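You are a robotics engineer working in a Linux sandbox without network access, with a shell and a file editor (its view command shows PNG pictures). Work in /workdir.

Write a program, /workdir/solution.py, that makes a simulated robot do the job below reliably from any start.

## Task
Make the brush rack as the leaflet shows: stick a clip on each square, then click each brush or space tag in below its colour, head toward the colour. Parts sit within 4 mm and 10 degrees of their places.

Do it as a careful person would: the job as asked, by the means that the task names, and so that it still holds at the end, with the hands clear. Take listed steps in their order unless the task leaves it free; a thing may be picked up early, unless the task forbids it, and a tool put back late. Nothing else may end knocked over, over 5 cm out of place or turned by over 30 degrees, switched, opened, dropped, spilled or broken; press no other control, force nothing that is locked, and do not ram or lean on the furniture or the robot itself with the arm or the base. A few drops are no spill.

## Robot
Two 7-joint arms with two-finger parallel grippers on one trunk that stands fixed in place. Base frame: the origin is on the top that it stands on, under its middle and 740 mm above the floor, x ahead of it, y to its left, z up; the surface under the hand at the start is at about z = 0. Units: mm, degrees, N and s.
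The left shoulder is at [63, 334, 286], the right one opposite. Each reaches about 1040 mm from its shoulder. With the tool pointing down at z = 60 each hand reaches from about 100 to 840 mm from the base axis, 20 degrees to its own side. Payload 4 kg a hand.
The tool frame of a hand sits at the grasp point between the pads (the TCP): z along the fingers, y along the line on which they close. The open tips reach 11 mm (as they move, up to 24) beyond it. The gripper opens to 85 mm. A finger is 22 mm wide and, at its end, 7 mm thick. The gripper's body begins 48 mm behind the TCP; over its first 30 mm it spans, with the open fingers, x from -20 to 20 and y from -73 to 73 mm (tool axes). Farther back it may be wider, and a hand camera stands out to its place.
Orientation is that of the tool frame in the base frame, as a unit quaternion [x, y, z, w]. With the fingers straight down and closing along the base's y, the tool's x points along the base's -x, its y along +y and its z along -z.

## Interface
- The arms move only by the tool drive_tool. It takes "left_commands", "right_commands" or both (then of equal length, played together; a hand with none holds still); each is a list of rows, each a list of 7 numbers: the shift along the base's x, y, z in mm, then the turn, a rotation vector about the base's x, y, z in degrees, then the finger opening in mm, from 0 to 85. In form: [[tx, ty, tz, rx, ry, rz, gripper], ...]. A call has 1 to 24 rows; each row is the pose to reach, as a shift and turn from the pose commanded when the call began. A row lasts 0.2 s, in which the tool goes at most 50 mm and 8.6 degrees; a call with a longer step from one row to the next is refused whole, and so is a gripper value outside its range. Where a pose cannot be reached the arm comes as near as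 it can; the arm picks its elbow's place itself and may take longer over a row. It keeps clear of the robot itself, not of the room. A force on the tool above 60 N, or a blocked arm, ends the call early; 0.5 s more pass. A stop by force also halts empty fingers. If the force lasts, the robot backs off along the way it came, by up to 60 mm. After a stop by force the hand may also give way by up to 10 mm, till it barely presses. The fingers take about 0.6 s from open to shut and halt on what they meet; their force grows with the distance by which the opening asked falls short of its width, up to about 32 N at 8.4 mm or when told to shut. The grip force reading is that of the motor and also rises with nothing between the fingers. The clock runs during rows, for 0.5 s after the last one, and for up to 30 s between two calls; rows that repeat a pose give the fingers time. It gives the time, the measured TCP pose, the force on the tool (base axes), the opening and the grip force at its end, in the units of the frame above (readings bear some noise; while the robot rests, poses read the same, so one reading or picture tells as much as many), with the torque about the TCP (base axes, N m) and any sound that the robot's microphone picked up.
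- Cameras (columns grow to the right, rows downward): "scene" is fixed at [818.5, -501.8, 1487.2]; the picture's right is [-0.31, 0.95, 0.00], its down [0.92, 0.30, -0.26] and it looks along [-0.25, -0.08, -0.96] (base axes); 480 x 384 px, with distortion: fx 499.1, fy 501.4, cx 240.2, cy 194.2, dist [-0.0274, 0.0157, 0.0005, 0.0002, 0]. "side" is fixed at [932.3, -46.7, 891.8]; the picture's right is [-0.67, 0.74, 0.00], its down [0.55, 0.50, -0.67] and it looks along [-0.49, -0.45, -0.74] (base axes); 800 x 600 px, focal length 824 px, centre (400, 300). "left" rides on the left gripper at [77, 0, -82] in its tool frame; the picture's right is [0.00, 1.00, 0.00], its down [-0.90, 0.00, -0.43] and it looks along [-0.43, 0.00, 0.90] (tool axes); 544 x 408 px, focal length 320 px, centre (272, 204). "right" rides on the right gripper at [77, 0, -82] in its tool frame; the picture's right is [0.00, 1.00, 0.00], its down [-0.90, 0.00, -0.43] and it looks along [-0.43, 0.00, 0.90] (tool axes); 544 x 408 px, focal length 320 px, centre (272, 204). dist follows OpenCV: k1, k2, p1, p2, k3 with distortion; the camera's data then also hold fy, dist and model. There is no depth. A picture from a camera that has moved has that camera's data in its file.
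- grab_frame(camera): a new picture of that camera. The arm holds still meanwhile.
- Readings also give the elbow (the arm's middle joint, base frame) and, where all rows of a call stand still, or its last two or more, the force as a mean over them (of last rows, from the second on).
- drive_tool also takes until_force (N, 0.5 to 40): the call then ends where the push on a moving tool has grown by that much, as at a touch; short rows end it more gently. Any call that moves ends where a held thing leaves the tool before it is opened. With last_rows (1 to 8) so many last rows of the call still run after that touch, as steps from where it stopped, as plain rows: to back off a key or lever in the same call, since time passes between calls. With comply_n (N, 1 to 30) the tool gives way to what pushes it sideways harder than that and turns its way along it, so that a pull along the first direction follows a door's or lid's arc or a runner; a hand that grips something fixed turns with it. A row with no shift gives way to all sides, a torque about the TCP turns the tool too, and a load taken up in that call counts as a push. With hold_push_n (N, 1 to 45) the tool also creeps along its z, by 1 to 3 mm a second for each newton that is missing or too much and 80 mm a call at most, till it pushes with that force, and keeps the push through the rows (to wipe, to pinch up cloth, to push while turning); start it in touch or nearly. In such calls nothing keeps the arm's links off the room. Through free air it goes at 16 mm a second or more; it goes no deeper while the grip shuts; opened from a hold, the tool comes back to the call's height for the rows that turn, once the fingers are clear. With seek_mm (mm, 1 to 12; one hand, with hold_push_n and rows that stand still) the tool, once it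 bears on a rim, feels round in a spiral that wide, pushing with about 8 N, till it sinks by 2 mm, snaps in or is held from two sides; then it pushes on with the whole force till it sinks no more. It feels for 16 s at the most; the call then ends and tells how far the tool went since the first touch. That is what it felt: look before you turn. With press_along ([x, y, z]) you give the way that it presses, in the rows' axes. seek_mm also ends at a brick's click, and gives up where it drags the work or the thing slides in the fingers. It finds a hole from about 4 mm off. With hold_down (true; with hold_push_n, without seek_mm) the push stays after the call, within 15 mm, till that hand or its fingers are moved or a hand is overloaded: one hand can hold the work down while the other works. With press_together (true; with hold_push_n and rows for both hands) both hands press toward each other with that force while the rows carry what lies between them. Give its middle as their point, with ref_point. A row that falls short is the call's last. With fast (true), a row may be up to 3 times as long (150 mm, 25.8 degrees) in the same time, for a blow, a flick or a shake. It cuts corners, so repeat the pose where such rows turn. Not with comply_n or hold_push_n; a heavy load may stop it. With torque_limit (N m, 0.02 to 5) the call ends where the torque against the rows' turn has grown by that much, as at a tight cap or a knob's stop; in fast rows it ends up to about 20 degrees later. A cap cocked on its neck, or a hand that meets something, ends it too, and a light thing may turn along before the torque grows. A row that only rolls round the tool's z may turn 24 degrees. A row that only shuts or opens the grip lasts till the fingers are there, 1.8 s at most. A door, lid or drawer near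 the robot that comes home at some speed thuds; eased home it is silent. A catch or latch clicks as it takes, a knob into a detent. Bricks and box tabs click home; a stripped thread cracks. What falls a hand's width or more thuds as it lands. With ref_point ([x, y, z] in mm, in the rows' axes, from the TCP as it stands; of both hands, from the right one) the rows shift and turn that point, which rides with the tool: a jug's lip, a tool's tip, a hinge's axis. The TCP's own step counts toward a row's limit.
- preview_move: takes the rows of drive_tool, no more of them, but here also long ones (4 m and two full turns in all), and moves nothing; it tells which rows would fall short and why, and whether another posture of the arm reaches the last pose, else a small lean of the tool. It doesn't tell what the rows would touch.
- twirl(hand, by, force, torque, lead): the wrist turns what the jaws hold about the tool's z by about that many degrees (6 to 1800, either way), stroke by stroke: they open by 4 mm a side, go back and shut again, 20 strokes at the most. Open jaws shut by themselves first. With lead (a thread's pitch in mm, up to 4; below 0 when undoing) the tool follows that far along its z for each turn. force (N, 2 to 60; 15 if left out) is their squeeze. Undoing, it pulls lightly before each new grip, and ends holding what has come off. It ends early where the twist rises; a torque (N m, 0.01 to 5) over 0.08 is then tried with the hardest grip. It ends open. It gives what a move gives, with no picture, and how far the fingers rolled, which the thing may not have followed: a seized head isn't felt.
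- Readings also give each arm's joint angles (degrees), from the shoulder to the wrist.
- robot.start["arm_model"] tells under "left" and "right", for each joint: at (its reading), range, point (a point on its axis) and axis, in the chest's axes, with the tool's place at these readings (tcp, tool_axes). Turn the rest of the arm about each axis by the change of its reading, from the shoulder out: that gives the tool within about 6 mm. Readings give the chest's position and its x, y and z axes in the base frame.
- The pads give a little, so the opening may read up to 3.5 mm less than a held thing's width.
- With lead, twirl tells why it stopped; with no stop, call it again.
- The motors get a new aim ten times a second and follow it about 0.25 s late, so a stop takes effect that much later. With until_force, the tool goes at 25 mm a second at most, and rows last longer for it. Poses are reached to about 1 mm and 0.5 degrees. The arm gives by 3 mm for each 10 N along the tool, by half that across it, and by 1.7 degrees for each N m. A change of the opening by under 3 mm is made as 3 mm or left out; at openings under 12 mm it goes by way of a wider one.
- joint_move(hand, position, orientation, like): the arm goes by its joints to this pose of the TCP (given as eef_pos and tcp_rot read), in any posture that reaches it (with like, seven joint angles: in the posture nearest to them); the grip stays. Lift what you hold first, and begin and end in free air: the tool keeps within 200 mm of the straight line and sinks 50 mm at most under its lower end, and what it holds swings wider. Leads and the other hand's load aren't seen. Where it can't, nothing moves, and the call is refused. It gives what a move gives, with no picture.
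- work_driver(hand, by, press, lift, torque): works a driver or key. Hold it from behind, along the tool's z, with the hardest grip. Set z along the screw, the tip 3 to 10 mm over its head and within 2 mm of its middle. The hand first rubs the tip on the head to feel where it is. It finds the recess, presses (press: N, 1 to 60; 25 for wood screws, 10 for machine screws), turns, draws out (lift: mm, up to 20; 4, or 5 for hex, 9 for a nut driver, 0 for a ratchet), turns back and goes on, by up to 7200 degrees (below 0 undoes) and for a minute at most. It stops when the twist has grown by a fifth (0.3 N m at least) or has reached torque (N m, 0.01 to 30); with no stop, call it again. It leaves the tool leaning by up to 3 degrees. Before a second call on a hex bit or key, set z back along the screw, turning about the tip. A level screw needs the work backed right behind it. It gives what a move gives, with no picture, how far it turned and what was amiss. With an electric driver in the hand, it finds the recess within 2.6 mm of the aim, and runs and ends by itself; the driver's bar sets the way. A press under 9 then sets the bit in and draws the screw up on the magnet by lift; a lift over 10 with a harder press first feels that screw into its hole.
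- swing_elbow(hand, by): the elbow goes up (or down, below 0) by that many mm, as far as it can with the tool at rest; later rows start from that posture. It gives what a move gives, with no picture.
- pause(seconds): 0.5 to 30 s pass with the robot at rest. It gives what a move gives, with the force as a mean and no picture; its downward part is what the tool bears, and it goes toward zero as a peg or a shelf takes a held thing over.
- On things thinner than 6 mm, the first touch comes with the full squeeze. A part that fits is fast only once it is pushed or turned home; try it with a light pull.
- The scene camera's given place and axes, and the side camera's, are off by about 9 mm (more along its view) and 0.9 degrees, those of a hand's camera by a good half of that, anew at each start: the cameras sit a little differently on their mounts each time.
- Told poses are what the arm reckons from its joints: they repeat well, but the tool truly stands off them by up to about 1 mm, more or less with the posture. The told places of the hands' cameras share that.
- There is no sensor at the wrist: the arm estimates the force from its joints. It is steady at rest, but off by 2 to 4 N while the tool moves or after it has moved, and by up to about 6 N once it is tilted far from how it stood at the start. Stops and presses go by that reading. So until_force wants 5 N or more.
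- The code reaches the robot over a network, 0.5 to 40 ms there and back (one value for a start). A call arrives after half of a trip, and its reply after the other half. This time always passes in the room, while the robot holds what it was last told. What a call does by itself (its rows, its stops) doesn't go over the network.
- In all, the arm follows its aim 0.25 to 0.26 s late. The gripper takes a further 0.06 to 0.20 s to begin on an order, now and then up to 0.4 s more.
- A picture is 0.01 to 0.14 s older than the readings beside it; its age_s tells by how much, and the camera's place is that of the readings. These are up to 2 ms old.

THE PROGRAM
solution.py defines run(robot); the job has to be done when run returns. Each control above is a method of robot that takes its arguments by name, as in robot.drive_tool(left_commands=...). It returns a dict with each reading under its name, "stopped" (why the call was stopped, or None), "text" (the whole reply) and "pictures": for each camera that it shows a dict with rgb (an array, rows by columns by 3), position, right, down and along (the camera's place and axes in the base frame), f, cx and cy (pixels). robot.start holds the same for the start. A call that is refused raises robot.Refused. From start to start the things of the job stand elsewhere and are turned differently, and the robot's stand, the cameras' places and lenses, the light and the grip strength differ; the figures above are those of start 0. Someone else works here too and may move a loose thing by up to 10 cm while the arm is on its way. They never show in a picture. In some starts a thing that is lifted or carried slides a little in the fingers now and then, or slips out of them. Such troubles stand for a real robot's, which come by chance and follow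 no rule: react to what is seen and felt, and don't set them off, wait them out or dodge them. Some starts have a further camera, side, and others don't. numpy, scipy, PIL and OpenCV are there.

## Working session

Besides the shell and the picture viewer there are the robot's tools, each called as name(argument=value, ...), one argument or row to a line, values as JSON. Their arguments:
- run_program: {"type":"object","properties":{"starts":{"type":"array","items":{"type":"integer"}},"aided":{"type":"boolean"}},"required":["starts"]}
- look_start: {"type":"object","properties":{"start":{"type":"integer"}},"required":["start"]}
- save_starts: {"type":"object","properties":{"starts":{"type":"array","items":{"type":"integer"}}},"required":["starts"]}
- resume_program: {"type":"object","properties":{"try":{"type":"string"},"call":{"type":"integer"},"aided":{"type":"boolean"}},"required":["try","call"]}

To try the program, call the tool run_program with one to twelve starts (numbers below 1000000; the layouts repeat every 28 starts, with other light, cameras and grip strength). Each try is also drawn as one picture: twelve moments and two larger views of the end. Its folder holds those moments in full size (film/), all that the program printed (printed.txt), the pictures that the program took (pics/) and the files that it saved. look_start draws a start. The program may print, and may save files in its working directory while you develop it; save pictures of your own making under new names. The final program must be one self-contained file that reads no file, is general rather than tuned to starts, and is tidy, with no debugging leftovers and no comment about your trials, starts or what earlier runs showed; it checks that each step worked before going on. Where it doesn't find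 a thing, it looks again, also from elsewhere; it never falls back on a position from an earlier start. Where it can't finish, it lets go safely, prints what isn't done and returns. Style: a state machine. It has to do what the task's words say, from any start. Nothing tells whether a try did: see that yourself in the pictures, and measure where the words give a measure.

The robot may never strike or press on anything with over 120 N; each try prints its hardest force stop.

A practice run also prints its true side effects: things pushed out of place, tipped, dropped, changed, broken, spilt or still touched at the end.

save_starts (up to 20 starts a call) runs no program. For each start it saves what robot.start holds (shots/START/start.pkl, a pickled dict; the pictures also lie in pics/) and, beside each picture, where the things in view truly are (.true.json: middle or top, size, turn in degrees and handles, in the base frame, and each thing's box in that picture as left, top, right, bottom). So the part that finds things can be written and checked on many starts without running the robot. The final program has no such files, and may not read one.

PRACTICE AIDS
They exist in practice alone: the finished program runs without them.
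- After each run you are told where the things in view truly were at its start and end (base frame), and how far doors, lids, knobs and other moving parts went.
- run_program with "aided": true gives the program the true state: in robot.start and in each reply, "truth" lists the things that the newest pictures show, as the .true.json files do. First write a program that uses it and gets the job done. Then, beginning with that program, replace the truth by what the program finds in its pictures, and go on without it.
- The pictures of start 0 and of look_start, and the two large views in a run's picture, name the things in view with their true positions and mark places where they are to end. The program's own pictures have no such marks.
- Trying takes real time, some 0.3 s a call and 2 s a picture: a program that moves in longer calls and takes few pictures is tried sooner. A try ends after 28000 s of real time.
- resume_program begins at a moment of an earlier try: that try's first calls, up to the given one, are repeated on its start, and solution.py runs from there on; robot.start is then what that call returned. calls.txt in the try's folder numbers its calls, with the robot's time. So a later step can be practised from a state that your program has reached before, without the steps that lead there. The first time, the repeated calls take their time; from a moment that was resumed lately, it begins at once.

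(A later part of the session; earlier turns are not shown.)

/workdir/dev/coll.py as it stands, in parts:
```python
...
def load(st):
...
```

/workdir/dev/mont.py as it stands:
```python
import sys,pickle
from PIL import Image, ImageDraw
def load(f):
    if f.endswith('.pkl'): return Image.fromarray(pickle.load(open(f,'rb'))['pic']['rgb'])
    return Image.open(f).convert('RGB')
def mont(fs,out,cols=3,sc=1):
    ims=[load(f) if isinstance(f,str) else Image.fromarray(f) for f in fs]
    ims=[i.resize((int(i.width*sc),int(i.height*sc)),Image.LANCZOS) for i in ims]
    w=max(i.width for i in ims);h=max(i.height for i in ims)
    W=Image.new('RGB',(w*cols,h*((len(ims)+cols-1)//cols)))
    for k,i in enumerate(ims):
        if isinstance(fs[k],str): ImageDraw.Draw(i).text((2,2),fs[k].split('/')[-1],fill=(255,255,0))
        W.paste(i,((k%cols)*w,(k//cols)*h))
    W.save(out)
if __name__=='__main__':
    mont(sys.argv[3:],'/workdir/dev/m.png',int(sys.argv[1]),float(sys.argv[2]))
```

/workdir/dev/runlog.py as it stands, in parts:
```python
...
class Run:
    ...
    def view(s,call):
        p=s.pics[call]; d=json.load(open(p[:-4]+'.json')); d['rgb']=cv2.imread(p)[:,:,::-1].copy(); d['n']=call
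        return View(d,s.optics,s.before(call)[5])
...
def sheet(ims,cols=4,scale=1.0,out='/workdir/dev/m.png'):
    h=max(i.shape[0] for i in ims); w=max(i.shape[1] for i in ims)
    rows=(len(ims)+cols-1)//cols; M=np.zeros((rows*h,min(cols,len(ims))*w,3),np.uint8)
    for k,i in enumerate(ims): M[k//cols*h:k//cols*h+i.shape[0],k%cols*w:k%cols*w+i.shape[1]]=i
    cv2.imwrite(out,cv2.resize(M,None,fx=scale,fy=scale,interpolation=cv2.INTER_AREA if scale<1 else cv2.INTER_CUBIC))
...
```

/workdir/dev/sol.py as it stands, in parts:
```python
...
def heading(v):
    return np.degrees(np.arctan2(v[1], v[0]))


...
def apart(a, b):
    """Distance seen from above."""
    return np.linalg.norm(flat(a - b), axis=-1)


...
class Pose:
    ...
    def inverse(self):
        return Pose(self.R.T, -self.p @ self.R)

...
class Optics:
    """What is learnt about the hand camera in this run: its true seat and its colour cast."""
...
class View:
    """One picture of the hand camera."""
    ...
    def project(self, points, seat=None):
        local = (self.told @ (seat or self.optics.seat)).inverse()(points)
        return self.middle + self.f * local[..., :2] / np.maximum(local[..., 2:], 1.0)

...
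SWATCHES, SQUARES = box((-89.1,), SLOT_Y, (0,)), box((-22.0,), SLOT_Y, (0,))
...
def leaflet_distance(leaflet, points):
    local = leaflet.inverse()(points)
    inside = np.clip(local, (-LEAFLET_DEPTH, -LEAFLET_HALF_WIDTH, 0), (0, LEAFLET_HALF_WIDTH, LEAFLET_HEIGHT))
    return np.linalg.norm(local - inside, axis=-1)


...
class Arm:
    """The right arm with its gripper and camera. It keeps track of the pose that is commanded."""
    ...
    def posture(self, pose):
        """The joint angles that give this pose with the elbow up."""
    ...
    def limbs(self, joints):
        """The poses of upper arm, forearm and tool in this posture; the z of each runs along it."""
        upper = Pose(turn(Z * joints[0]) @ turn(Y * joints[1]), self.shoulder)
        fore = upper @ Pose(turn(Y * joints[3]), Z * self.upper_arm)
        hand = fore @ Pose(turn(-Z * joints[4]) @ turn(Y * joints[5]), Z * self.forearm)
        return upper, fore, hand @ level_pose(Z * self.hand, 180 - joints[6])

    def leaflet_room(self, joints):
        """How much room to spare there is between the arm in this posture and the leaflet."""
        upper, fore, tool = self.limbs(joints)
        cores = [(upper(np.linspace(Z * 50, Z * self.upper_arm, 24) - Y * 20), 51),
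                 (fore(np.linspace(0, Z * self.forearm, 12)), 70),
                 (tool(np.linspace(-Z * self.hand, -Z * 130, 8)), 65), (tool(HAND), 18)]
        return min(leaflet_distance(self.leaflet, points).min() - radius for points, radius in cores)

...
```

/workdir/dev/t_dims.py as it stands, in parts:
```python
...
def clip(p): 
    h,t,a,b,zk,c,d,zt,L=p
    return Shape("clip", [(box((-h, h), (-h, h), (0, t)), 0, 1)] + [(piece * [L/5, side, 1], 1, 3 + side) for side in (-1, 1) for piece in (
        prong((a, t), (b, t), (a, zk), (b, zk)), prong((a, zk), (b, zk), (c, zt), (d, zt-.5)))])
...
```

```bash
cd /workdir; for s in 22 4; do grep -B5 -A14 "didn't close" runs/036_start$s/printed.txt | cut -c1-280; echo; done; grep -h BEFORE runs/036_*/printed.txt | python -c "
import sys,numpy as np
W={'clip':-22,'brush':-4.3,'tag':-9}
for l in sys.stdin:
    r=eval(l[7:]); print(' '.join('%s%d(%.1f,%.1f)'%(n[0],s,x-W[n],y) for n,s,x,y,*_ in r if n in W))
"
```

```text
     #729 verify [-0.2  0.3  0. ] head 1.4 tilt 0.0 s 0.84
#729 t1160 INSPECT (4, 4)
     lead space tag at [ 529.7 -977.6] head 74 tilt 5 z 7.7 s 0.85 -> space tag at [ 528.7 -978.4] head 76 tilt 0 z 8.0 s 0.82 | true tag [529.0, -978.0, 14.0] yaw 166.0 tilt 0
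#734 t1169 GRASP (4, 4)
     hold 0 rough [-45.  75.   0.  29.  24.  64. -68.] room 25 lean 25 askew [-0. -0.] w 0.0 pred [ 528.7 -978.4   14. ] 0 | true tag [477.0, -914.0, 14.0] yaw 167.0 tilt 0
grasp, the brush or tag of square 5: the fingers didn't close on the part as they should
#740 t1182 RECOVER (4, 4)
#744 t1190 INSPECT (4, 4)
     lead space tag at [ 477.3 -913.5] head 77 tilt 0 z 8.0 s 0.78 -> space tag at [ 477.2 -913.7] head 77 tilt 0 z 8.0 s 0.81 | true tag [477.0, -914.0, 14.0] yaw 167.0 tilt 0
#748 t1194 GRASP (4, 4)
     hold 0 direct [-53.  71.   0.  33.   0.  76. -50.] room 19 lean 0 askew [0. 0.] w 22.0 pred [ 477.2 -913.6   66.1] 0 | true tag [477.0, -914.0, 66.0] yaw 167.0 tilt 0
#754 t1206 PLACE (4, 4)
#760 t1218 FASTEN (4, 4)
     #763 verify [-0.3  0.5  0. ] head 0.3 tilt 0.0 s 0.76
     #770 ['heard: snap'] F [-1.4, 2.0, 16.0] w 0.0 [319.4, -633.5, 51.4]
     #784 verify [-0.1 -0.3  0. ] head 0.9 tilt 0.0 s 0.73
#784 t1246 REVIEW (4, 4)
     #786 verify [0.2 0.4 0. ] head 0.9 tilt 0.0 s 0.82
     #788 verify [-0.3  0.3  0. ] head 1.4 tilt 0.0 s 0.84
     #790 verify [ 0.6 -0.1  0. ] head 0.1 tilt 0.0 s 0.82

#515 t758 INSPECT (5, 5)
     lead brush at [ 451.9 -991.8] head -61 tilt 8 z 8.4 s 0.86 -> brush at [ 452.2 -992. ] head -62 tilt 6 z 6.1 s 0.87 | true brush [452.0, -992.0, 16.0] yaw 29.0 tilt 5
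#521 t768 GRASP (5, 5)
     #526 ['stopped in row 2 (right hand): the held thing left the tool; the commanded pose is now the measured one'] F [-0.4, -0.1, -0.5] w 0.0 [467.6, -1020.3, 38.0]
     hold 0 rough [-59.  71.   0.  39.   1.  51.  -3.] room 17 lean 20 askew [ 1.1 -2.9] w 0.0 pred [ 453.6 -994.    19.7] 4 | true brush [455.0, -992.0, 16.0] yaw 29.0 tilt 6
grasp, the brush or tag of square 6: the fingers didn't close on the part as they should
#526 t778 RECOVER (5, 5)
#530 t783 INSPECT (5, 5)
     lead brush at [ 455.8 -992.2] head -61 tilt 2 z 7.9 s 0.81 -> brush at [ 455.1 -991.8] head -61 tilt 5 z 4.6 s 0.88 | true brush [455.0, -992.0, 16.0] yaw 29.0 tilt 5
#534 t788 GRASP (5, 5)
     hold 1 rough [-59.  74.   0.  26.   0.  80.  -2.] room 11 lean 0 askew [-0.   0.2] w 22.6 pred [ 455.3 -992.2   70.9] 5 | true brush [455.0, -992.0, 77.0] yaw 29.0 tilt 5
#540 t799 SET_ASIDE (5, 5)
#544 t811 INSPECT (5, 5)
     lead brush at [ 431.7 -860.2] head 15 tilt 0 z 8.7 s 1.00 -> brush at [ 432.1 -860.7] head 15 tilt 0 z 8.0 s 0.86 | true brush [431.0, -861.0, 20.0] yaw 105.0 tilt 0
#549 t820 GRASP (5, 5)
     hold 0 direct [-53.  63.   0.  52.   0.  65.  68.] room 26 lean 0 askew [ 0. -0.] w 19.1 pred [ 432.3 -860.6   66.6] 0 | true brush [432.0, -861.0, 73.0] yaw 105.0 tilt 0
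#555 t832 PLACE (5, 5)
#561 t842 FASTEN (5, 5)
     #564 verify [-0.3  1.1  0. ] head -0.1 tilt 0.0 s 0.85
     #570 ['heard: snap'] F [-4.3, 2.5, 10.7] w 0.0 [426.4, -482.3, 49.6]

b0(-0.4,2.6) b2(0.1,0.6) b3(-0.1,1.6) b5(0.5,-0.4) b6(0.3,0.6) c0(-0.7,2.9) c1(0.0,-1.1) c2(0.8,0.9) c3(-0.4,0.9) c4(0.4,0.9) c5(0.2,-0.1) c6(0.0,0.9) c7(0.8,0.9) t1(1.0,-0.4) t4(0.4,0.7)
b0(0.3,-0.5) b2(0.3,-0.5) b3(-1.7,-0.5) b5(0.3,-1.5) b6(-0.7,-1.5) c0(0.0,0.5) c1(0.0,-0.5) c2(0.0,-1.5) c3(-1.0,-0.5) c4(0.0,-1.5) c5(0.0,-1.5) c6(-1.0,-1.5) c7(0.0,-1.5) t1(0.0,-0.5) t4(0.0,-1.5)
b0(0.3,-0.5) b2(0.3,-0.5) b3(0.3,-0.5) b5(-0.7,-0.5) b6(-0.7,-0.5) c0(1.0,-0.5) c1(0.0,-0.5) c2(1.0,-0.5) c3(0.0,-0.5) c4(0.0,-0.5) c5(0.0,-0.5) c6(-1.0,-0.5) c7(0.0,-0.5) t1(1.0,0.5) t4(0.0,-0.5)
b0(-0.7,0.5) b2(-1.7,-0.5) b3(-0.7,-0.5) b5(-0.7,0.5) b6(-0.7,-0.5) c0(0.0,0.5) c1(-1.0,-0.5) c2(-2.0,-0.5) c3(-1.0,-0.5) c4(0.0,-0.5) c5(0.0,0.5) c6(-1.0,-0.5) c7(-1.0,0.5) t1(-1.0,-0.5) t4(0.0,-0.5)
b0(-0.7,0.5) b2(0.3,-1.5) b3(-0.7,-0.5) b5(-0.7,0.5) b6(-0.7,-0.5) c0(0.0,0.5) c1(0.0,-0.5) c2(0.0,-1.5) c3(0.0,-0.5) c4(0.0,-0.5) c5(0.0,0.5) c6(0.0,-0.5) c7(0.0,-0.5) t1(0.0,-0.5) t4(0.0,-0.5)
b0(-0.7,0.5) b2(0.3,1.5) b3(1.3,-0.5) b5(0.3,0.5) b6(1.3,0.5) c0(0.0,0.5) c1(1.0,0.5) c2(1.0,0.5) c3(1.0,-0.5) c4(0.0,0.5) c5(0.0,0.5) c6(1.0,0.5) c7(1.0,0.5) t1(1.0,1.5) t4(0.0,0.5)
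b0(1.3,2.5) b2(0.3,-0.5) b3(0.3,0.5) b5(0.3,0.5) b6(0.3,1.5) c0(1.0,2.5) c1(0.0,1.5) c2(0.0,-0.5) c3(1.0,-0.5) c4(0.0,1.5) c5(1.0,0.5) c6(0.0,1.5) c7(-1.0,0.5) t1(1.0,1.5) t4(0.0,1.5)
b0(0.3,-2.5) b2(0.3,-0.5) b3(0.3,-0.5) b5(0.3,0.5) b6(0.3,-0.5) c0(1.0,-1.5) c1(0.0,-1.5) c2(1.0,-0.5) c3(0.0,-0.5) c4(0.0,-0.5) c5(0.0,0.5) c6(0.0,0.5) c7(0.0,-0.5) t1(0.0,-1.5) t4(0.0,-0.5)
```

```bash
cd /workdir/dev; cat > t6.py <<'EOF'
from runlog import *
def trace(n,st,slot):
    R=Run(n,st); last=None
    txt=open(R.dir+'/printed.txt').read().split('\n')
    marks={int(re.match(r' *#(\d+)',l)[1]):l.strip()[:70] for l in txt if re.match(r' *#(\d+)',l)}
    for k,c in R.calls.items():
        T=c[8]
        if not T: continue
        f=[t for t in T if 'frame' in t['name']]
        sq=R.home(SQUARES[slot]); cl=min([t for t in T if 'clip' in t['name']],key=lambda t:apart(np.array(t['centre']),sq))
        if apart(np.array(cl['centre']),sq)>10: continue
        now=(cl['centre'],f[0]['centre'] if f else None)
        if now!=last: print(k,now,'tool',c[3],'cmd',c[1],'F',c[4],marks.get(max(m for m in marks if m<k))[:40]); last=now
    print('square',R.home(SQUARES[slot]),R.frame(SQUARES[slot]))
trace(*map(int,sys.argv[1:]))
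EOF
for s in 14 5 8; do python t6.py 36 $s 0 | head -20; grep -A3 "FASTEN (0" ../runs/036_start$s/printed.txt | grep verify; done
```

```text
59 ([314.0, -827.0, 65.0], [333.0, -670.0, 15.0]) tool [314.3, -827.5, 87.0] cmd [ 314.3 -826.4   87.7] F [-0.1, 0.3, -0.8] #57 t121 PLACE (0, None)
61 ([315.0, -826.0, 25.0], [333.0, -670.0, 15.0]) tool [314.6, -825.8, 47.3] cmd [ 314.49 -825.98   47.4 ] F [-1.3, 1.0, 1.0] #57 t121 PLACE (0, None)
62 ([315.0, -826.0, 24.0], [333.0, -670.0, 15.0]) tool [314.4, -825.9, 45.9] cmd [ 314.49 -825.98   45.4 ] F [-1.4, 0.4, 1.9] #57 t121 PLACE (0, None)
325 ([315.0, -827.0, 24.0], [333.0, -670.0, 15.0]) tool [311.0, -603.2, 54.0] cmd [ 310.78 -602.78   43.6 ] F [-4.7, 4.3, 25.3] #316 verify [ 0.4 -0.6  0. ] head -0.8 t
445 ([314.0, -826.0, 24.0], [333.0, -670.0, 15.0]) tool [362.7, -825.2, 45.1] cmd [ 362.29 -825.29   44.8 ] F [0.3, -1.0, -0.5] #440 t742 PLACE (0, 0)
612 ([314.0, -826.0, 24.0], [333.0, -671.0, 15.0]) tool [311.2, -603.3, 54.1] cmd [ 310.94 -603.36   47.6 ] F [-1.9, 2.1, 12.6] #604 ['heard: snap'] F [-3.5, 0.9, 15.8]
614 ([314.0, -826.0, 24.0], [334.0, -671.0, 15.0]) tool [311.3, -603.3, 54.0] cmd [ 310.94 -603.36   43.6 ] F [-3.4, 3.8, 21.9] #604 ['heard: snap'] F [-3.5, 0.9, 15.8]
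729 ([314.0, -826.0, 24.0], [333.0, -670.0, 15.0]) tool [348.4, -783.5, 45.3] cmd [ 347.94 -782.82   45.3 ] F [0.2, 0.3, -0.9] #725 t1168 PLACE (1, 1)
743 ([314.0, -826.0, 24.0], [333.0, -671.0, 15.0]) tool [329.1, -783.9, 51.8] cmd [ 328.92 -783.31   40.9 ] F [-3.1, 3.9, 16.1] #734 verify [ 0.6 -0.1  0. ] head 0.4 ti
756 ([314.0, -826.0, 24.0], [334.0, -671.0, 15.0]) tool [314.3, -783.7, 54.0] cmd [ 313.92 -783.58   37.6 ] F [-4.8, 10.7, 27.8] #743 ['heard: snap'] F [-3.1, 3.9, 16.1]
844 ([314.0, -826.0, 24.0], [333.0, -671.0, 15.0]) tool [222.9, -672.2, 41.8] cmd [ 223.2 -672.3   41.8] F [0.2, -1.1, -0.5] #834 t1318 FINISH (4, 4)
847 ([316.0, -826.0, 24.0], [335.0, -670.0, 15.0]) tool [225.0, -671.9, 42.1] cmd [ 223.2 -672.3   41.8] F [2.1, 1.3, -1.3] #834 t1318 FINISH (4, 4)
849 ([315.0, -826.0, 24.0], [335.0, -670.0, 15.0]) tool [224.5, -671.8, 42.2] cmd [ 224.6 -671.9   42.1] F [0.8, 1.1, -0.8] #834 t1318 FINISH (4, 4)
square [ 314.31 -826.88   17.  ] [ 315.21 -828.06   17.  ]
     #68 verify [0.3 0.7 0. ] head -1.0 tilt 0.0 s 0.50
     #83 verify [0.3 1.2 0. ] head 0.0 tilt 0.0 s 0.47
     #449 verify [-0.9  2.5  0. ] head -0.2 tilt 0.0 s 0.84
     #473 verify [-0.4  1.8  0. ] head -0.1 tilt 0.0 s 0.84
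41 ([311.0, -806.0, 65.0], [332.0, -650.0, 15.0]) tool [310.2, -806.2, 86.8] cmd [ 310.4  -805.81   87.6 ] F [0.9, 0.1, -0.5] #39 t87 PLACE (0, None)
43 ([311.0, -806.0, 25.0], [332.0, -650.0, 15.0]) tool [310.5, -805.7, 47.0] cmd [ 310.21 -805.52   47.3 ] F [-0.4, 0.9, 0.2] #41 SLID [-0.5 -2.   0. ] tilt 0 -> 1 w 
44 ([311.0, -806.0, 24.0], [332.0, -650.0, 15.0]) tool [310.3, -805.8, 46.0] cmd [ 310.21 -805.52   45.3 ] F [-0.9, 0.0, 2.7] #41 SLID [-0.5 -2.   0. ] tilt 0 -> 1 w 
440 ([311.0, -806.0, 24.0], [332.0, -651.0, 15.0]) tool [310.8, -718.5, 54.5] cmd [ 310.83 -717.95   43.6 ] F [-3.7, 6.1, 23.2] #430 ['heard: snap'] F [-1.3, 2.0, 10.7]
441 ([311.0, -806.0, 24.0], [333.0, -651.0, 15.0]) tool [310.9, -718.5, 54.5] cmd [ 310.83 -717.95   41.6 ] F [-4.6, 7.2, 27.1] #430 ['heard: snap'] F [-1.3, 2.0, 10.7]
443 ([312.0, -806.0, 24.0], [333.0, -651.0, 15.0]) tool [310.6, -718.0, 85.0] cmd [ 310.83 -717.95   84.4 ] F [-0.4, 0.8, 0.1] #430 ['heard: snap'] F [-1.3, 2.0, 10.7]
780 ([313.0, -805.0, 24.0], [334.0, -650.0, 15.0]) tool [222.4, -650.4, 42.8] cmd [ 222.36 -650.7    41.8 ] F [0.0, 1.0, 1.1] #767 t1244 FINISH (4, 4)
square [ 310.41 -806.18   17.  ] [ 312.2  -807.72   17.  ]
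     #50 verify [0.7 1.3 0. ] head -0.8 tilt 0.0 s 0.50
     #65 verify [0.7 1.7 0. ] head 0.3 tilt 0.0 s 0.47
     #384 verify [0.7 2.4 0. ] head 0.1 tilt 0.0 s 0.85
     #405 verify [1.  1.7 0. ] head 0.4 tilt 0.0 s 0.85
41 ([410.0, -708.0, 65.0], [432.0, -550.0, 15.0]) tool [410.0, -707.2, 87.3] cmd [ 410.27 -707.23   87.6 ] F [-0.3, 2.8, -1.2] #39 t83 PLACE (0, None)
43 ([410.0, -708.0, 25.0], [432.0, -550.0, 15.0]) tool [409.7, -707.2, 47.1] cmd [ 410.05 -707.17   47.3 ] F [-0.6, 1.7, 1.8] #39 t83 PLACE (0, None)
44 ([410.0, -708.0, 24.0], [432.0, -550.0, 15.0]) tool [409.7, -707.3, 46.0] cmd [ 410.05 -707.17   45.3 ] F [-0.7, 1.8, 3.7] #39 t83 PLACE (0, None)
380 ([411.0, -710.0, 24.0], [432.0, -550.0, 15.0]) tool [458.6, -709.2, 44.1] cmd [ 458.44 -709.28   44.5 ] F [-0.1, 0.7, 1.5] #375 t581 PLACE (0, 0)
397 ([411.0, -710.0, 24.0], [432.0, -551.0, 15.0]) tool [410.4, -709.2, 54.2] cmd [ 410.22 -708.9    49.6 ] F [-2.1, 3.6, 11.5] #390 ['heard: snap'] F [-3.3, 4.6, 11.0]
560 ([411.0, -710.0, 24.0], [433.0, -551.0, 15.0]) tool [426.0, -574.0, 50.4] cmd [ 425.65 -573.76   46.42] F [-2.0, 1.1, 8.5] #555 verify [0.4 0.4 0. ] head -0.2 tilt
829 ([412.0, -710.0, 24.0], [433.0, -551.0, 15.0]) tool [410.8, -528.9, 84.3] cmd [ 411.28 -528.66   84.4 ] F [-1.3, 0.4, -0.9] #816 ['heard: snap'] F [-4.2, 3.6, 19.5]
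857 ([411.0, -710.0, 24.0], [433.0, -551.0, 15.0]) tool [322.6, -551.0, 41.7] cmd [ 322.14 -551.13   41.8 ] F [0.0, 0.4, 2.4] #847 t1378 FINISH (4, 4)
860 ([414.0, -710.0, 24.0], [435.0, -550.0, 15.0]) tool [321.7, -551.3, 39.6] cmd [ 322.14 -551.13   41.8 ] F [-8.3, 5.1, 53.2] #858 ['right hand out of reach, approach
862 ([413.0, -710.0, 24.0], [433.0, -550.0, 15.0]) tool [320.7, -551.0, 39.8] cmd [ 321.7 -551.4   39.5] F [-0.4, -1.5, -0.1] #858 ['right hand out of reach, approach
square [ 410.27 -707.65   17.  ] [ 411.33 -708.52   17.  ]
     #51 verify [-0.4 -0.6  0. ] head -0.9 tilt 0.0 s 0.45
     #66 verify [-0.4 -1.   0. ] head -1.3 tilt 0.0 s 0.46
     #384 verify [ 0.3 -2.1  0. ] head -0.8 tilt 0.0 s 0.84
     #406 verify [ 0.5 -2.2  0. ] head -0.8 tilt 0.0 s 0.84
```

```bash
cd /workdir/dev; cat > t7.py <<'EOF'
from runlog import *
class _Rb: start=pickle.load(open('/workdir/shots/0/start.pkl','rb'))
arm=Arm(_Rb)
for d in sorted(glob.glob('/workdir/runs/036_*')):
    st=d.split('start')[-1]; R=Run(36,st); L=arm.leaflet=Pose(*R.log['leaflet'])
    rooms=sorted((arm.leaflet_room(arm.posture(Pose(Rotation.from_quat(c[9]).as_matrix(),np.array(c[3])))),k,c[7]) for k,c in R.calls.items() if k>20)
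    print(st,'leaflet',L.p,'%.0f'%heading(L.R@Y),'local',R.home.inverse()(L.p))
    for r,k,j in rooms[:3]:
        up=arm.limbs(j)[0]; P=up(np.linspace(Z*50,Z*arm.upper_arm,48)-Y*20); dd=leaflet_distance(L,P)
        print('    %.1f'%r,k,j,'upper d %.1f at s=%.0f'%(dd.min(),np.linspace(50,arm.upper_arm,48)[dd.argmin()]),L.inverse()(P[dd.argmin()]))
R=Run(36,8); L=Pose(*R.log['leaflet']); ims=[]
C=L(np.array([(0,-210,0),(0,210,0),(0,210,297),(0,-210,297),(0,-210,0)],float)); P=np.vstack([np.linspace(a,b,60) for a,b in zip(C,C[1:])])
for k in list(R.pics)[:7]:
    v=R.view(k); im=v.picture['rgb'][:,:,::-1].copy()
    for u,w in v.project(P):
        if abs(u)<2000 and abs(w)<2000: cv2.circle(im,(int(u),int(w)),1,(0,0,255),-1)
    ims.append(im)
for cam in ('scene','side'):
    p=R.dir+'/pics/000_%s.png'%cam
    if os.path.exists(p):
        d=json.load(open(p[:-4]+'.json')); d['rgb']=cv2.imread(p); v=View(d,Optics(),85); im=d['rgb']
        for u,w in v.project(P): cv2.circle(im,(int(u),int(w)),1,(0,0,255),-1)
        ims.append(cv2.resize(im,(544,408)))
sheet(ims,3,0.8)
EOF
python t7.py
```

```text
14 leaflet [ 166.65 -637.18    0.  ] 89 local [-166.   35.  -17.]
    -0.3 482 [-65.6, 74.1, 1.5, 26.3, -1.4, 79.6, 65.1] upper d 50.4 at s=74 [ 39.2  232.74 319.11]
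    -0.3 483 [-65.6, 74.2, 1.4, 26.3, -1.3, 79.7, 65.6] upper d 50.3 at s=74 [ 39.16 232.71 319.  ]
    0.7 571 [-60.2, 77.6, 2.3, 28.5, 34.2, 71.9, 87.9] upper d 52.0 at s=66 [ 39.73 239.89 312.18]
19 leaflet [ 133.33 -609.84    0.  ] 98 local [-198.   40.  -17.]
    32.5 523 [-82.3, 69.2, -0.9, 28.1, -21.8, 75.2, 15.8] upper d 83.2 at s=66 [ 81.46 225.81 302.91]
    32.5 525 [-82.3, 69.2, -0.8, 28.1, -21.7, 75.1, 15.8] upper d 83.2 at s=66 [ 81.46 225.81 302.91]
    32.9 732 [-83.8, 66.4, 0.0, 59.0, -42.8, 68.5, -60.1] upper d 83.7 at s=66 [ 81.31 227.57 306.27]
22 leaflet [ 159.64 -654.84    0.  ] 87 local [-166.    0.  -17.]
    1.2 507 [-87.5, 70.1, -0.4, 25.5, -21.4, 79.0, 14.5] upper d 52.2 at s=97 [ 19.39 226.3  342.64]
    1.3 509 [-87.5, 70.0, -0.4, 25.7, -21.4, 78.8, 14.5] upper d 52.4 at s=97 [ 19.45 226.36 342.79]
    1.5 512 [-72.1, 73.5, 1.5, 27.8, -2.8, 73.8, -76.3] upper d 51.9 at s=89 [ 37.02 232.02 325.89]
23 leaflet [ 129.97 -604.81    0.  ] 100 local [-202.   45.  -17.]
    3.5 608 [-79.4, 53.0, -0.9, 77.6, 7.2, 50.3, 76.2] upper d 102.0 at s=50 [ 96.47 242.56 303.34]
    3.6 607 [-79.4, 53.0, -0.9, 77.6, 7.2, 50.3, 76.2] upper d 102.0 at s=50 [ 96.47 242.56 303.34]
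    11.3 609 [-79.6, 47.7, -1.4, 75.5, 6.8, 57.6, 77.0] upper d 104.5 at s=50 [ 97.83 245.58 306.64]
24 leaflet [ 141.82 -684.54    0.  ] 102 local [-190.   15.  -17.]
    13.3 454 [-72.8, 47.0, 0.1, 69.3, 1.6, 62.7, -78.6] upper d 156.2 at s=89 [127.26 296.69 323.1 ]
    32.5 848 [-65.6, 36.4, 1.4, 114.3, -1.3, 29.3, -22.3] upper d 169.2 at s=58 [122.76 325.81 309.29]
    32.9 842 [-66.2, 36.4, 0.6, 114.1, -0.4, 29.6, -23.0] upper d 169.1 at s=58 [122.4  325.94 309.46]
4 leaflet [ 242.31 -649.66    0.  ] 82 local [-190. -100.  -17.]
    4.1 87 [-38.5, 72.0, 2.6, 26.0, 20.5, 74.1, -14.8] upper d 55.0 at s=113 [  5.68 218.77 351.05]
    4.1 712 [-32.8, 71.9, 3.6, 21.9, 18.9, 77.9, -13.5] upper d 55.5 at s=113 [ 11.78 227.37 348.41]
    4.7 34 [-52.5, 75.1, -2.7, 17.5, -17.3, 88.8, 11.1] upper d 55.3 at s=137 [  3.81 183.68 352.16]
5 leaflet [ 129.95 -689.39    0.  ] 87 local [-202.  -40.  -17.]
    22.8 620 [-86.7, 69.3, -1.6, 27.6, -21.9, 73.2, 15.8] upper d 73.2 at s=129 [ 54.35 233.44 340.06]
    23.0 618 [-86.7, 69.3, -1.7, 27.6, -21.9, 73.2, 15.8] upper d 73.2 at s=129 [ 54.35 233.44 340.06]
    23.5 409 [-85.9, 69.2, -1.3, 26.4, -18.4, 88.3, 12.6] upper d 74.1 at s=121 [ 53.99 240.75 337.37]
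8 leaflet [ 270.25 -625.18    0.  ] 88 local [-162.  -75.  -17.]
    1.5 415 [-55.6, 78.3, -1.1, 23.9, -25.1, 60.2, 59.3] upper d 52.1 at s=160 [  4.57 149.24 348.9 ]
    2.2 128 [-37.6, 72.9, 1.5, 28.8, 2.9, 75.8, -60.5] upper d 53.1 at s=113 [  4.1  208.38 349.91]
    2.2 408 [-36.8, 72.8, 4.2, 21.3, 19.5, 73.2, -14.8] upper d 52.9 at s=113 [  5.13 209.49 349.64]
```

View /workdir/dev/m.png

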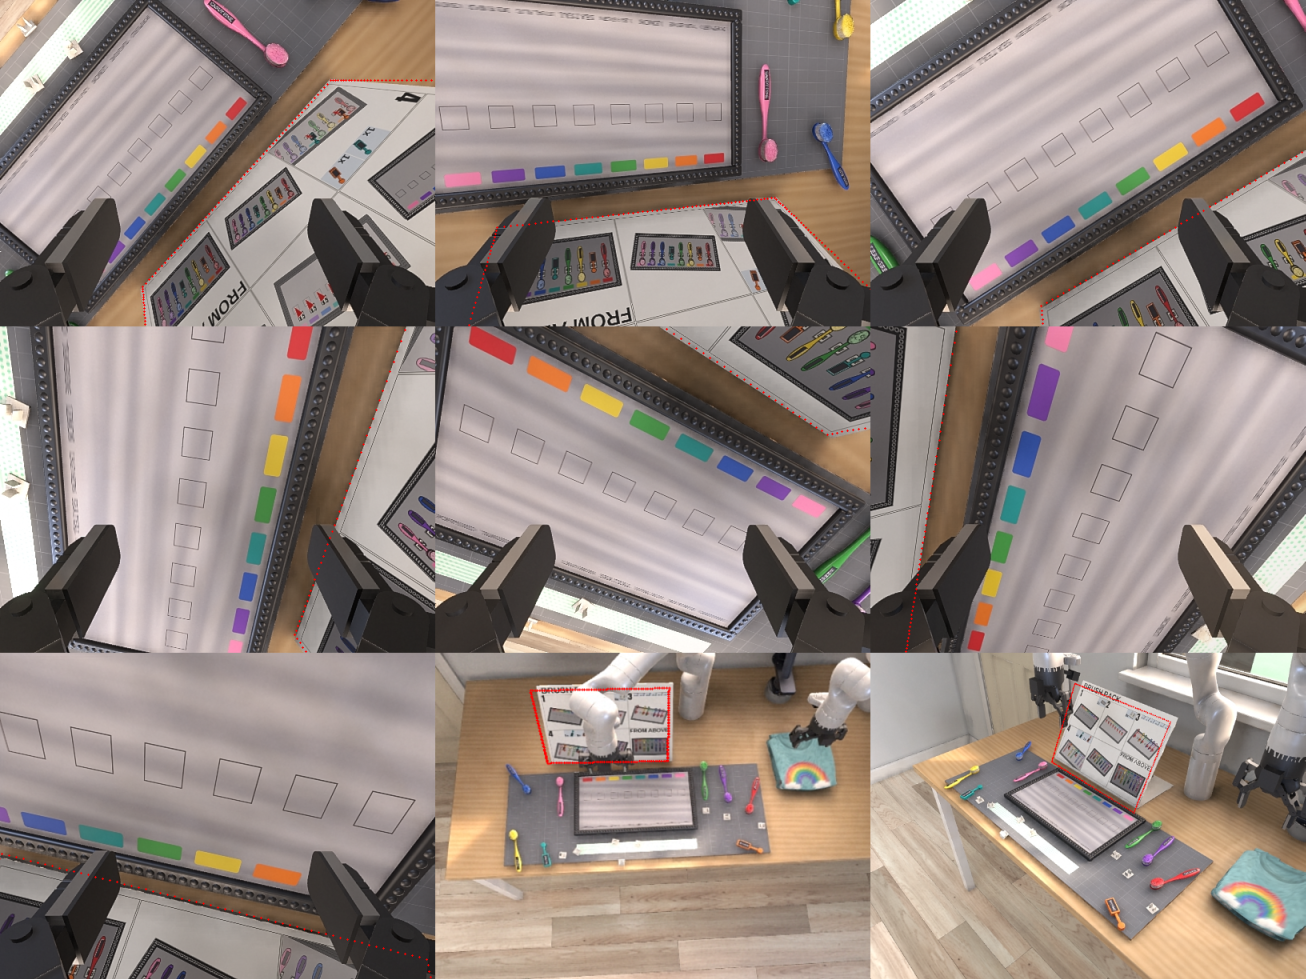

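```bash
cd /workdir; grep -c "leant on" runs/*/printed.txt | grep -v ":0"; grep -h "leant on" runs/0[23]*/printed.txt | cut -c1-170 | head -30; python - <<'EOF'
import pickle,numpy as np
s=pickle.load(open('/workdir/shots/0/start.pkl','rb')); m=s['arm_model']['right']
for k in m: print(k,m[k])
EOF
```

```text
runs/029_start21/printed.txt:7
runs/029_start5/printed.txt:3
runs/031_start21/printed.txt:13
runs/036_start8/printed.txt:2
     #599 ['the right upper arm leant on something, up to 61 N', 'hardest press of base, trunk or arm so far: 61 N', 'stops so far: 1', 'stopped in row 19 (right hand): t
     #600 ['the right upper arm leant on something, up to 52 N', 'hardest press of base, trunk or arm so far: 61 N', 'stops so far: 1'] F [0.0, -0.5, -3.1] w 33.6 [331.4,
     #601 ['the right upper arm leant on something, up to 19 N', 'hardest press of base, trunk or arm so far: 61 N', 'stops so far: 1'] F [-1.2, -0.9, 0.4] w 85.2 [327.9,
     #611 ['the right upper arm leant on something, up to 44 N', 'hardest press of base, trunk or arm so far: 61 N', 'stops so far: 1'] F [-1.1, 0.8, -0.5] w 33.1 [335.1,
     #612 ['the right upper arm leant on something, up to 53 N', 'hardest press of base, trunk or arm so far: 61 N', 'stops so far: 1'] F [-3.4, -0.2, 1.4] w 16.1 [336.0,
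     #613 ['the right upper arm leant on something, up to 50 N', 'hardest press of base, trunk or arm so far: 61 N', 'stops so far: 1'] F [-0.9, 0.3, -2.9] w 16.1 [336.9,
     #614 ['the right upper arm leant on something, up to 6 N', 'hardest press of base, trunk or arm so far: 61 N', 'stops so far: 1'] F [1.5, 2.1, -1.9] w 16.1 [291.2, -
     #537 ['the right upper arm leant on something, up to 23 N'] F [1.6, 0.6, -1.4] w 34.9 [406.2, -353.6, 40.5]
     #538 ['the right upper arm leant on something, up to 29 N'] F [1.5, 0.6, -0.4] w 45.2 [405.8, -353.1, 40.8]
     #539 ['the right upper arm leant on something, up to 29 N'] F [0.8, 0.7, -1.0] w 45.2 [405.7, -352.5, 81.5]
     #92 ['the right upper arm leant on something, up to 62 N', 'stopped in row 12 (right hand): the arm was blocked (upper arm on something outside); the commanded pose 
     #93 ['the right upper arm leant on something, up to 47 N'] F [-1.6, -1.1, -0.6] w 37.6 [371.5, -1094.0, 89.4]
     #94 ['the right upper arm leant on something, up to 18 N'] F [-1.5, 0.3, 0.1] w 84.8 [362.4, -1070.6, 236.1]
     #103 ['the right upper arm leant on something, up to 55 N'] F [-1.2, 0.6, 0.2] w 33.1 [335.2, -1084.6, 40.7]
     #104 ['the right upper arm leant on something, up to 61 N', 'stopped in row 1 (right hand): the arm was blocked (upper arm on something outside); the commanded pose 
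     #105 ['the right upper arm leant on something, up to 51 N'] F [-0.8, 0.3, -2.1] w 0.0 [334.3, -1087.1, 88.3]
     #106 ['the right upper arm leant on something, up to 19 N'] F [-0.8, 0.3, -0.7] w 85.2 [328.8, -1072.7, 237.6]
     #116 ['the right upper arm leant on something, up to 64 N', 'stopped in row 11 (right hand): the arm was blocked (upper arm on something outside); the commanded pose
     #117 ['the right upper arm leant on something, up to 21 N'] F [-1.2, -0.3, -1.8] w 31.2 [301.8, -1086.7, 85.2]
     #118 ['the right upper arm leant on something, up to 6 N'] F [1.3, -0.9, -0.2] w 85.2 [297.6, -1072.1, 238.2]
     #126 ['the right upper arm leant on something, up to 8 N'] F [-1.8, 0.3, -1.3] w 33.6 [334.2, -1085.2, 34.0]
     #127 ['the right upper arm leant on something, up to 8 N'] F [-3.6, 0.5, -0.9] w 17.2 [334.3, -1083.8, 32.8]
     #128 ['the right upper arm leant on something, up to 12 N'] F [-0.5, -0.7, -0.3] w 17.2 [332.7, -1085.1, 96.3]
     #415 ['the right upper arm leant on something, up to 7 N'] F [0.4, 0.7, 1.6] w 37.6 [623.8, -934.8, 36.9]
     #416 ['the right upper arm leant on something, up to 8 N'] F [-0.7, -0.9, 9.6] w 9.2 [625.1, -938.2, 46.8]
at [-56.95, 25.8, 23.22, 85.32, -10.45, 71.02, -98.49]
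range [[-175.0, 175.0], [-126.0, 126.0], [-175.0, 175.0], [2.0, 145.0], [-175.0, 175.0], [-117.0, 117.0], [-175.0, 175.0]]
point [[60.0, -330.0, -128.3], [55.5, -332.9, 0.0], [100.1, -413.2, 189.4], [156.2, -488.6, 377.8], [191.4, -682.3, 308.9], [206.4, -781.3, 274.4], [206.5, -781.3, 107.0]]
axis [[0.0, 0.0, 1.0], [0.8382, 0.5454, 0.0], [-0.2374, 0.3648, -0.9003], [0.9639, 0.2036, -0.1716], [-0.1396, 0.9353, 0.3253], [0.989, 0.1477, -0.0001], [0.0001, 0.0001, 1.0]]
slides [False, False, False, False, False, False, False]
tcp [206.5, -781.3, -35.1]
tool_axes [[-1.0, -0.0002, 0.0001], [-0.0002, 1.0, -0.0001], [-0.0001, -0.0001, -1.0]]
```

```bash
cd /workdir/dev; cat > t8.py <<'EOF'
from runlog import *
S=pickle.load(open('/workdir/shots/0/start.pkl','rb'))
class _Rb: start=S
arm=Arm(_Rb); print(arm.shoulder)
for s in sorted(glob.glob('/workdir/shots/*/start.pkl')):
    class B: start=pickle.load(open(s,'rb'))
    print(s.split('/')[-2],Arm(B).shoulder.round(1),end='; ')
print()
data=[]
for d in sorted(glob.glob('/workdir/runs/03[3-6]_*'))+['/workdir/runs/029_start21','/workdir/runs/031_start21']:
    n,st=int(d.split('/')[-1][:3]),d.split('start')[-1]
    try: R=Run(n,st)
    except Exception as e: continue
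    L=Pose(*(R.log.get('leaflet') or Run([a for a in (33,34,35) if glob.glob('/workdir/runs/0%d_start21'%a)][0],21).log['leaflet']))
    lean={int(m[1]):int(m[2]) for m in re.finditer(r'#(\d+) .*leant on something, up to (\d+)',open(R.dir+'/printed.txt').read())}
    for k,c in R.calls.items():
        if k>3 and c[7][1]>60: data.append((n,st,k,c[7],L,lean.get(k,0),lean.get(k+1,0)))
def dist(j,L,off,H):
    ss=np.linspace(0,420,85); P=arm.limbs(j)[0](ss[:,None]*Z-np.interp(ss,(0,210),off)[:,None]*Y); l=L.inverse()(P)
    dd=np.linalg.norm(l-np.clip(l,(-100,-210,0),(0,210,H)),axis=1); return dd.min(),ss[dd.argmin()],l[dd.argmin()]
rows=sorted(((dist(d[3],d[4],(20,20),297),d) for d in data),key=lambda r:r[0][0])
for (dd,s,l),d in rows[:45]: print('%.1f s%.0f'%(dd,s),l.round(),d[:3],d[3][:3],'LEAN %d next %d'%d[5:] if d[5] else '')
EOF
python t8.py
```

```text
[  59.93 -330.11  285.6 ]
0 [  59.9 -330.1  285.6]; 1 [  59.9 -330.   285.7]; 10 [  59.8 -330.   285.9]; 11 [  59.9 -329.9  285.8]; 12 [  60.2 -330.   285.7]; 13 [  60.  -329.8  285.7]; 14 [  60.1 -330.   285.8]; 15 [  59.9 -329.9  285.7]; 16 [  59.8 -330.2  285.7]; 17 [  60.  -330.1  285.8]; 18 [  59.8 -330.   285.9]; 19 [  59.8 -329.9  285.8]; 2 [  60.1 -330.   286. ]; 20 [  60.  -330.   285.9]; 21 [  60.  -330.   285.8]; 22 [  59.9 -330.   285.8]; 23 [  60.  -330.   285.8]; 24 [  59.9 -329.9  285.9]; 25 [  60.  -330.   285.8]; 26 [  59.9 -330.   285.8]; 27 [  60.  -330.1  285.7]; 3 [  59.8 -330.   285.9]; 4 [  59.9 -330.1  285.7]; 5 [  60.  -330.   285.7]; 6 [  60.3 -330.1  285.7]; 7 [  60.  -329.9  285.8]; 8 [  59.9 -330.1  286. ]; 9 [  60.  -330.   285.7]; 
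33.1 s85 [  7. 215. 329.] (29, '21', 612) [-81.5, 79.5, -5.5] LEAN 53 next 50
33.7 s85 [  7. 215. 330.] (29, '21', 611) [-81.6, 79.1, -5.5] LEAN 44 next 53
34.4 s85 [  2. 215. 331.] (29, '21', 599) [-85.3, 79.8, -27.4] LEAN 61 next 52
38.2 s85 [  9. 216. 334.] (29, '21', 613) [-81.2, 76.0, -4.6] LEAN 50 next 6
38.3 s85 [  4. 216. 335.] (29, '21', 600) [-85.0, 76.9, -27.1] LEAN 52 next 19
39.5 s80 [ 20. 223. 329.] (29, '21', 503) [-71.6, 75.0, -27.2] 
40.1 s80 [ 19. 223. 330.] (29, '21', 502) [-72.3, 74.5, -27.5] 
40.3 s80 [ 20. 223. 330.] (29, '21', 501) [-71.6, 74.4, -27.2] 
43.9 s80 [  7. 222. 339.] (29, '21', 607) [-82.6, 72.3, -20.1] 
44.4 s75 [ 23. 229. 330.] (29, '21', 409) [-67.7, 72.1, 2.8] 
44.7 s80 [  8. 222. 339.] (29, '21', 595) [-82.3, 71.6, -17.8] 
45.1 s80 [  5. 222. 340.] (29, '21', 609) [-84.5, 71.9, -6.2] 
45.2 s85 [ -0. 217. 342.] (29, '21', 597) [-89.1, 73.6, -28.5] 
45.6 s80 [ 15. 223. 338.] (29, '21', 339) [-77.2, 70.3, -17.2] 
46.3 s75 [ 23. 230. 332.] (29, '21', 88) [-68.3, 70.4, -7.4] 
48.0 s80 [ -6. 223. 343.] (29, '21', 411) [-93.2, 73.4, -19.4] 
48.9 s75 [ 22. 230. 336.] (29, '21', 344) [-70.0, 68.0, -17.1] 
49.1 s75 [ 21. 230. 336.] (29, '21', 343) [-70.1, 67.9, -17.1] 
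49.3 s70 [ 29. 237. 327.] (29, '21', 512) [-59.6, 71.0, -60.9] 
49.3 s70 [ 29. 237. 327.] (29, '21', 513) [-59.4, 71.1, -60.8] 
50.4 s75 [ 40. 232. 319.] (36, '14', 483) [-65.6, 74.2, 1.4] 
50.5 s75 [ 40. 232. 319.] (36, '14', 482) [-65.6, 74.1, 1.5] 
50.6 s70 [ 22. 235. 335.] (33, '21', 109) [-67.4, 67.1, 1.3] 
50.6 s75 [ 18. 230. 340.] (33, '21', 111) [-73.3, 66.4, 0.4] 
50.7 s65 [ 33. 244. 315.] (29, '21', 507) [-49.4, 77.8, 5.0] 
50.7 s65 [ 33. 244. 315.] (29, '21', 508) [-49.4, 77.8, 5.0] 
50.8 s75 [ 11. 229. 343.] (33, '21', 112) [-79.3, 66.6, 0.0] 
51.3 s70 [ 22. 236. 336.] (33, '21', 95) [-67.1, 66.5, -0.7] 
51.5 s110 [ 28. 228. 336.] (35, '20', 104) [-73.5, 73.7, -1.9] 
51.6 s65 [ 29. 242. 326.] (33, '21', 105) [-56.1, 70.6, 0.3] 
51.7 s45 [ 41. 233. 317.] (34, '3', 111) [-80.5, 64.5, -1.0] 
51.8 s105 [ 26. 233. 335.] (34, '12', 115) [-70.2, 73.7, -2.9] 
51.8 s70 [ 42. 236. 312.] (36, '14', 570) [-60.3, 77.5, 2.3] 
51.9 s70 [ 42. 236. 312.] (36, '14', 571) [-60.2, 77.6, 2.3] 
51.9 s90 [ 37. 232. 326.] (36, '22', 512) [-72.1, 73.5, 1.5] 
51.9 s90 [ 37. 232. 326.] (36, '22', 513) [-72.1, 73.5, 1.5] 
52.1 s65 [ 30. 243. 325.] (29, '21', 593) [-54.7, 71.0, 8.4] 
52.1 s50 [ 37. 233. 325.] (34, '3', 99) [-90.5, 60.2, -1.2] 
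52.1 s160 [  4. 150. 349.] (36, '8', 415) [-55.6, 78.3, -1.1] LEAN 7 next 8
52.1 s70 [ 21. 236. 337.] (33, '21', 103) [-68.2, 65.6, -0.7] 
52.2 s95 [ 19. 228. 342.] (36, '22', 507) [-87.5, 70.1, -0.4] 
52.2 s65 [ 30. 242. 325.] (29, '21', 603) [-55.1, 70.6, 6.2] 
52.3 s65 [ 30. 243. 325.] (29, '21', 605) [-55.0, 70.6, 6.1] 
52.3 s70 [ 38. 237. 321.] (36, '14', 484) [-65.7, 72.1, 1.4] 
52.3 s65 [ 30. 242. 325.] (29, '21', 604) [-55.2, 70.4, 5.8] 
```

```bash
cd /workdir; sed -n '114,131p' runs/036_start8/printed.txt | cut -c1-250; for d in runs/036_*; do echo $d $(grep -c SET_ASIDE $d/printed.txt) $(grep -c INSPECT $d/printed.txt) $(grep -c SURVEY $d/printed.txt); done; cd dev; python runlog.py 36 8 420 505 5 0.5
```

```text
#456 t737 INSPECT (2, 2)
     lead brush at [ 482.1 -190.1] head -0 tilt 35 z 24.8 s 1.00 -> brush at [ 483.3 -181.3] head -0 tilt 92 z 20.3 s 0.81 | true brush [483.0, -176.0, 18.0] yaw -166.0 tilt 90
#463 t749 GRASP (2, 2)
     hold 2 rough [ 16.  50.   0.  83.  -5.  61. -13.] room 46 lean 15 askew [0.6 2.3] w 9.9 pred [ 483.1 -181.3   71. ] 90 | true brush [483.0, -176.0, 70.0] yaw -172.0 tilt 90
#469 t771 SET_ASIDE (2, 2)
#474 t783 INSPECT (2, 2)
     lead brush at [ 522.2 -220.1] head -28 tilt 35 z 17.6 s 1.00 -> brush at [ 530.3 -209.6] head -26 tilt 95 z 19.9 s 0.80 | true brush [533.0, -204.0, 18.0] yaw 168.0 tilt 90
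#481 t795 GRASP (2, 2)
     hold 2 rough [ 10.  54.   0.  74.  -5.  66. 146.] room 41 lean 16 askew [ 0.1 -0.2] w 9.9 pred [ 530.  -209.4   71.8] 95 | true brush [532.0, -204.0, 72.0] yaw 156.0 tilt 90
#487 t822 SET_ASIDE (2, 2)
#493 t844 INSPECT (2, 2)
     lead brush at [ 522.2 -220.1] head -28 tilt 35 z 17.7 s 1.00 -> brush at [ 524.1 -218.1] head -29 tilt 0 z 8.0 s 0.81 | true brush [523.0, -218.0, 20.0] yaw 61.0 tilt 0
#500 t857 GRASP (2, 2)
     hold 0 direct [ 11.  45.   0.  95.   0.  40. -40.] room 46 lean 0 askew [ 0. -0.] w 19.1 pred [ 524.5 -218.3   66.8] 0 | true brush [524.0, -218.0, 73.0] yaw 61.0 tilt 0
#506 t870 PLACE (2, 2)
#512 t881 FASTEN (2, 2)
     #515 verify [-0.1 -0.2  0. ] head 0.4 tilt 0.0 s 0.84
     #521 ['heard: snap'] F [-1.8, 2.5, 12.1] w 0.0 [426.2, -618.9, 49.4]
runs/036_start14 10 26 1
runs/036_start19 7 23 1
runs/036_start22 8 25 1
runs/036_start23 6 23 1
runs/036_start24 8 26 1
runs/036_start4 6 24 1
runs/036_start5 7 24 1
runs/036_start8 9 27 1
```

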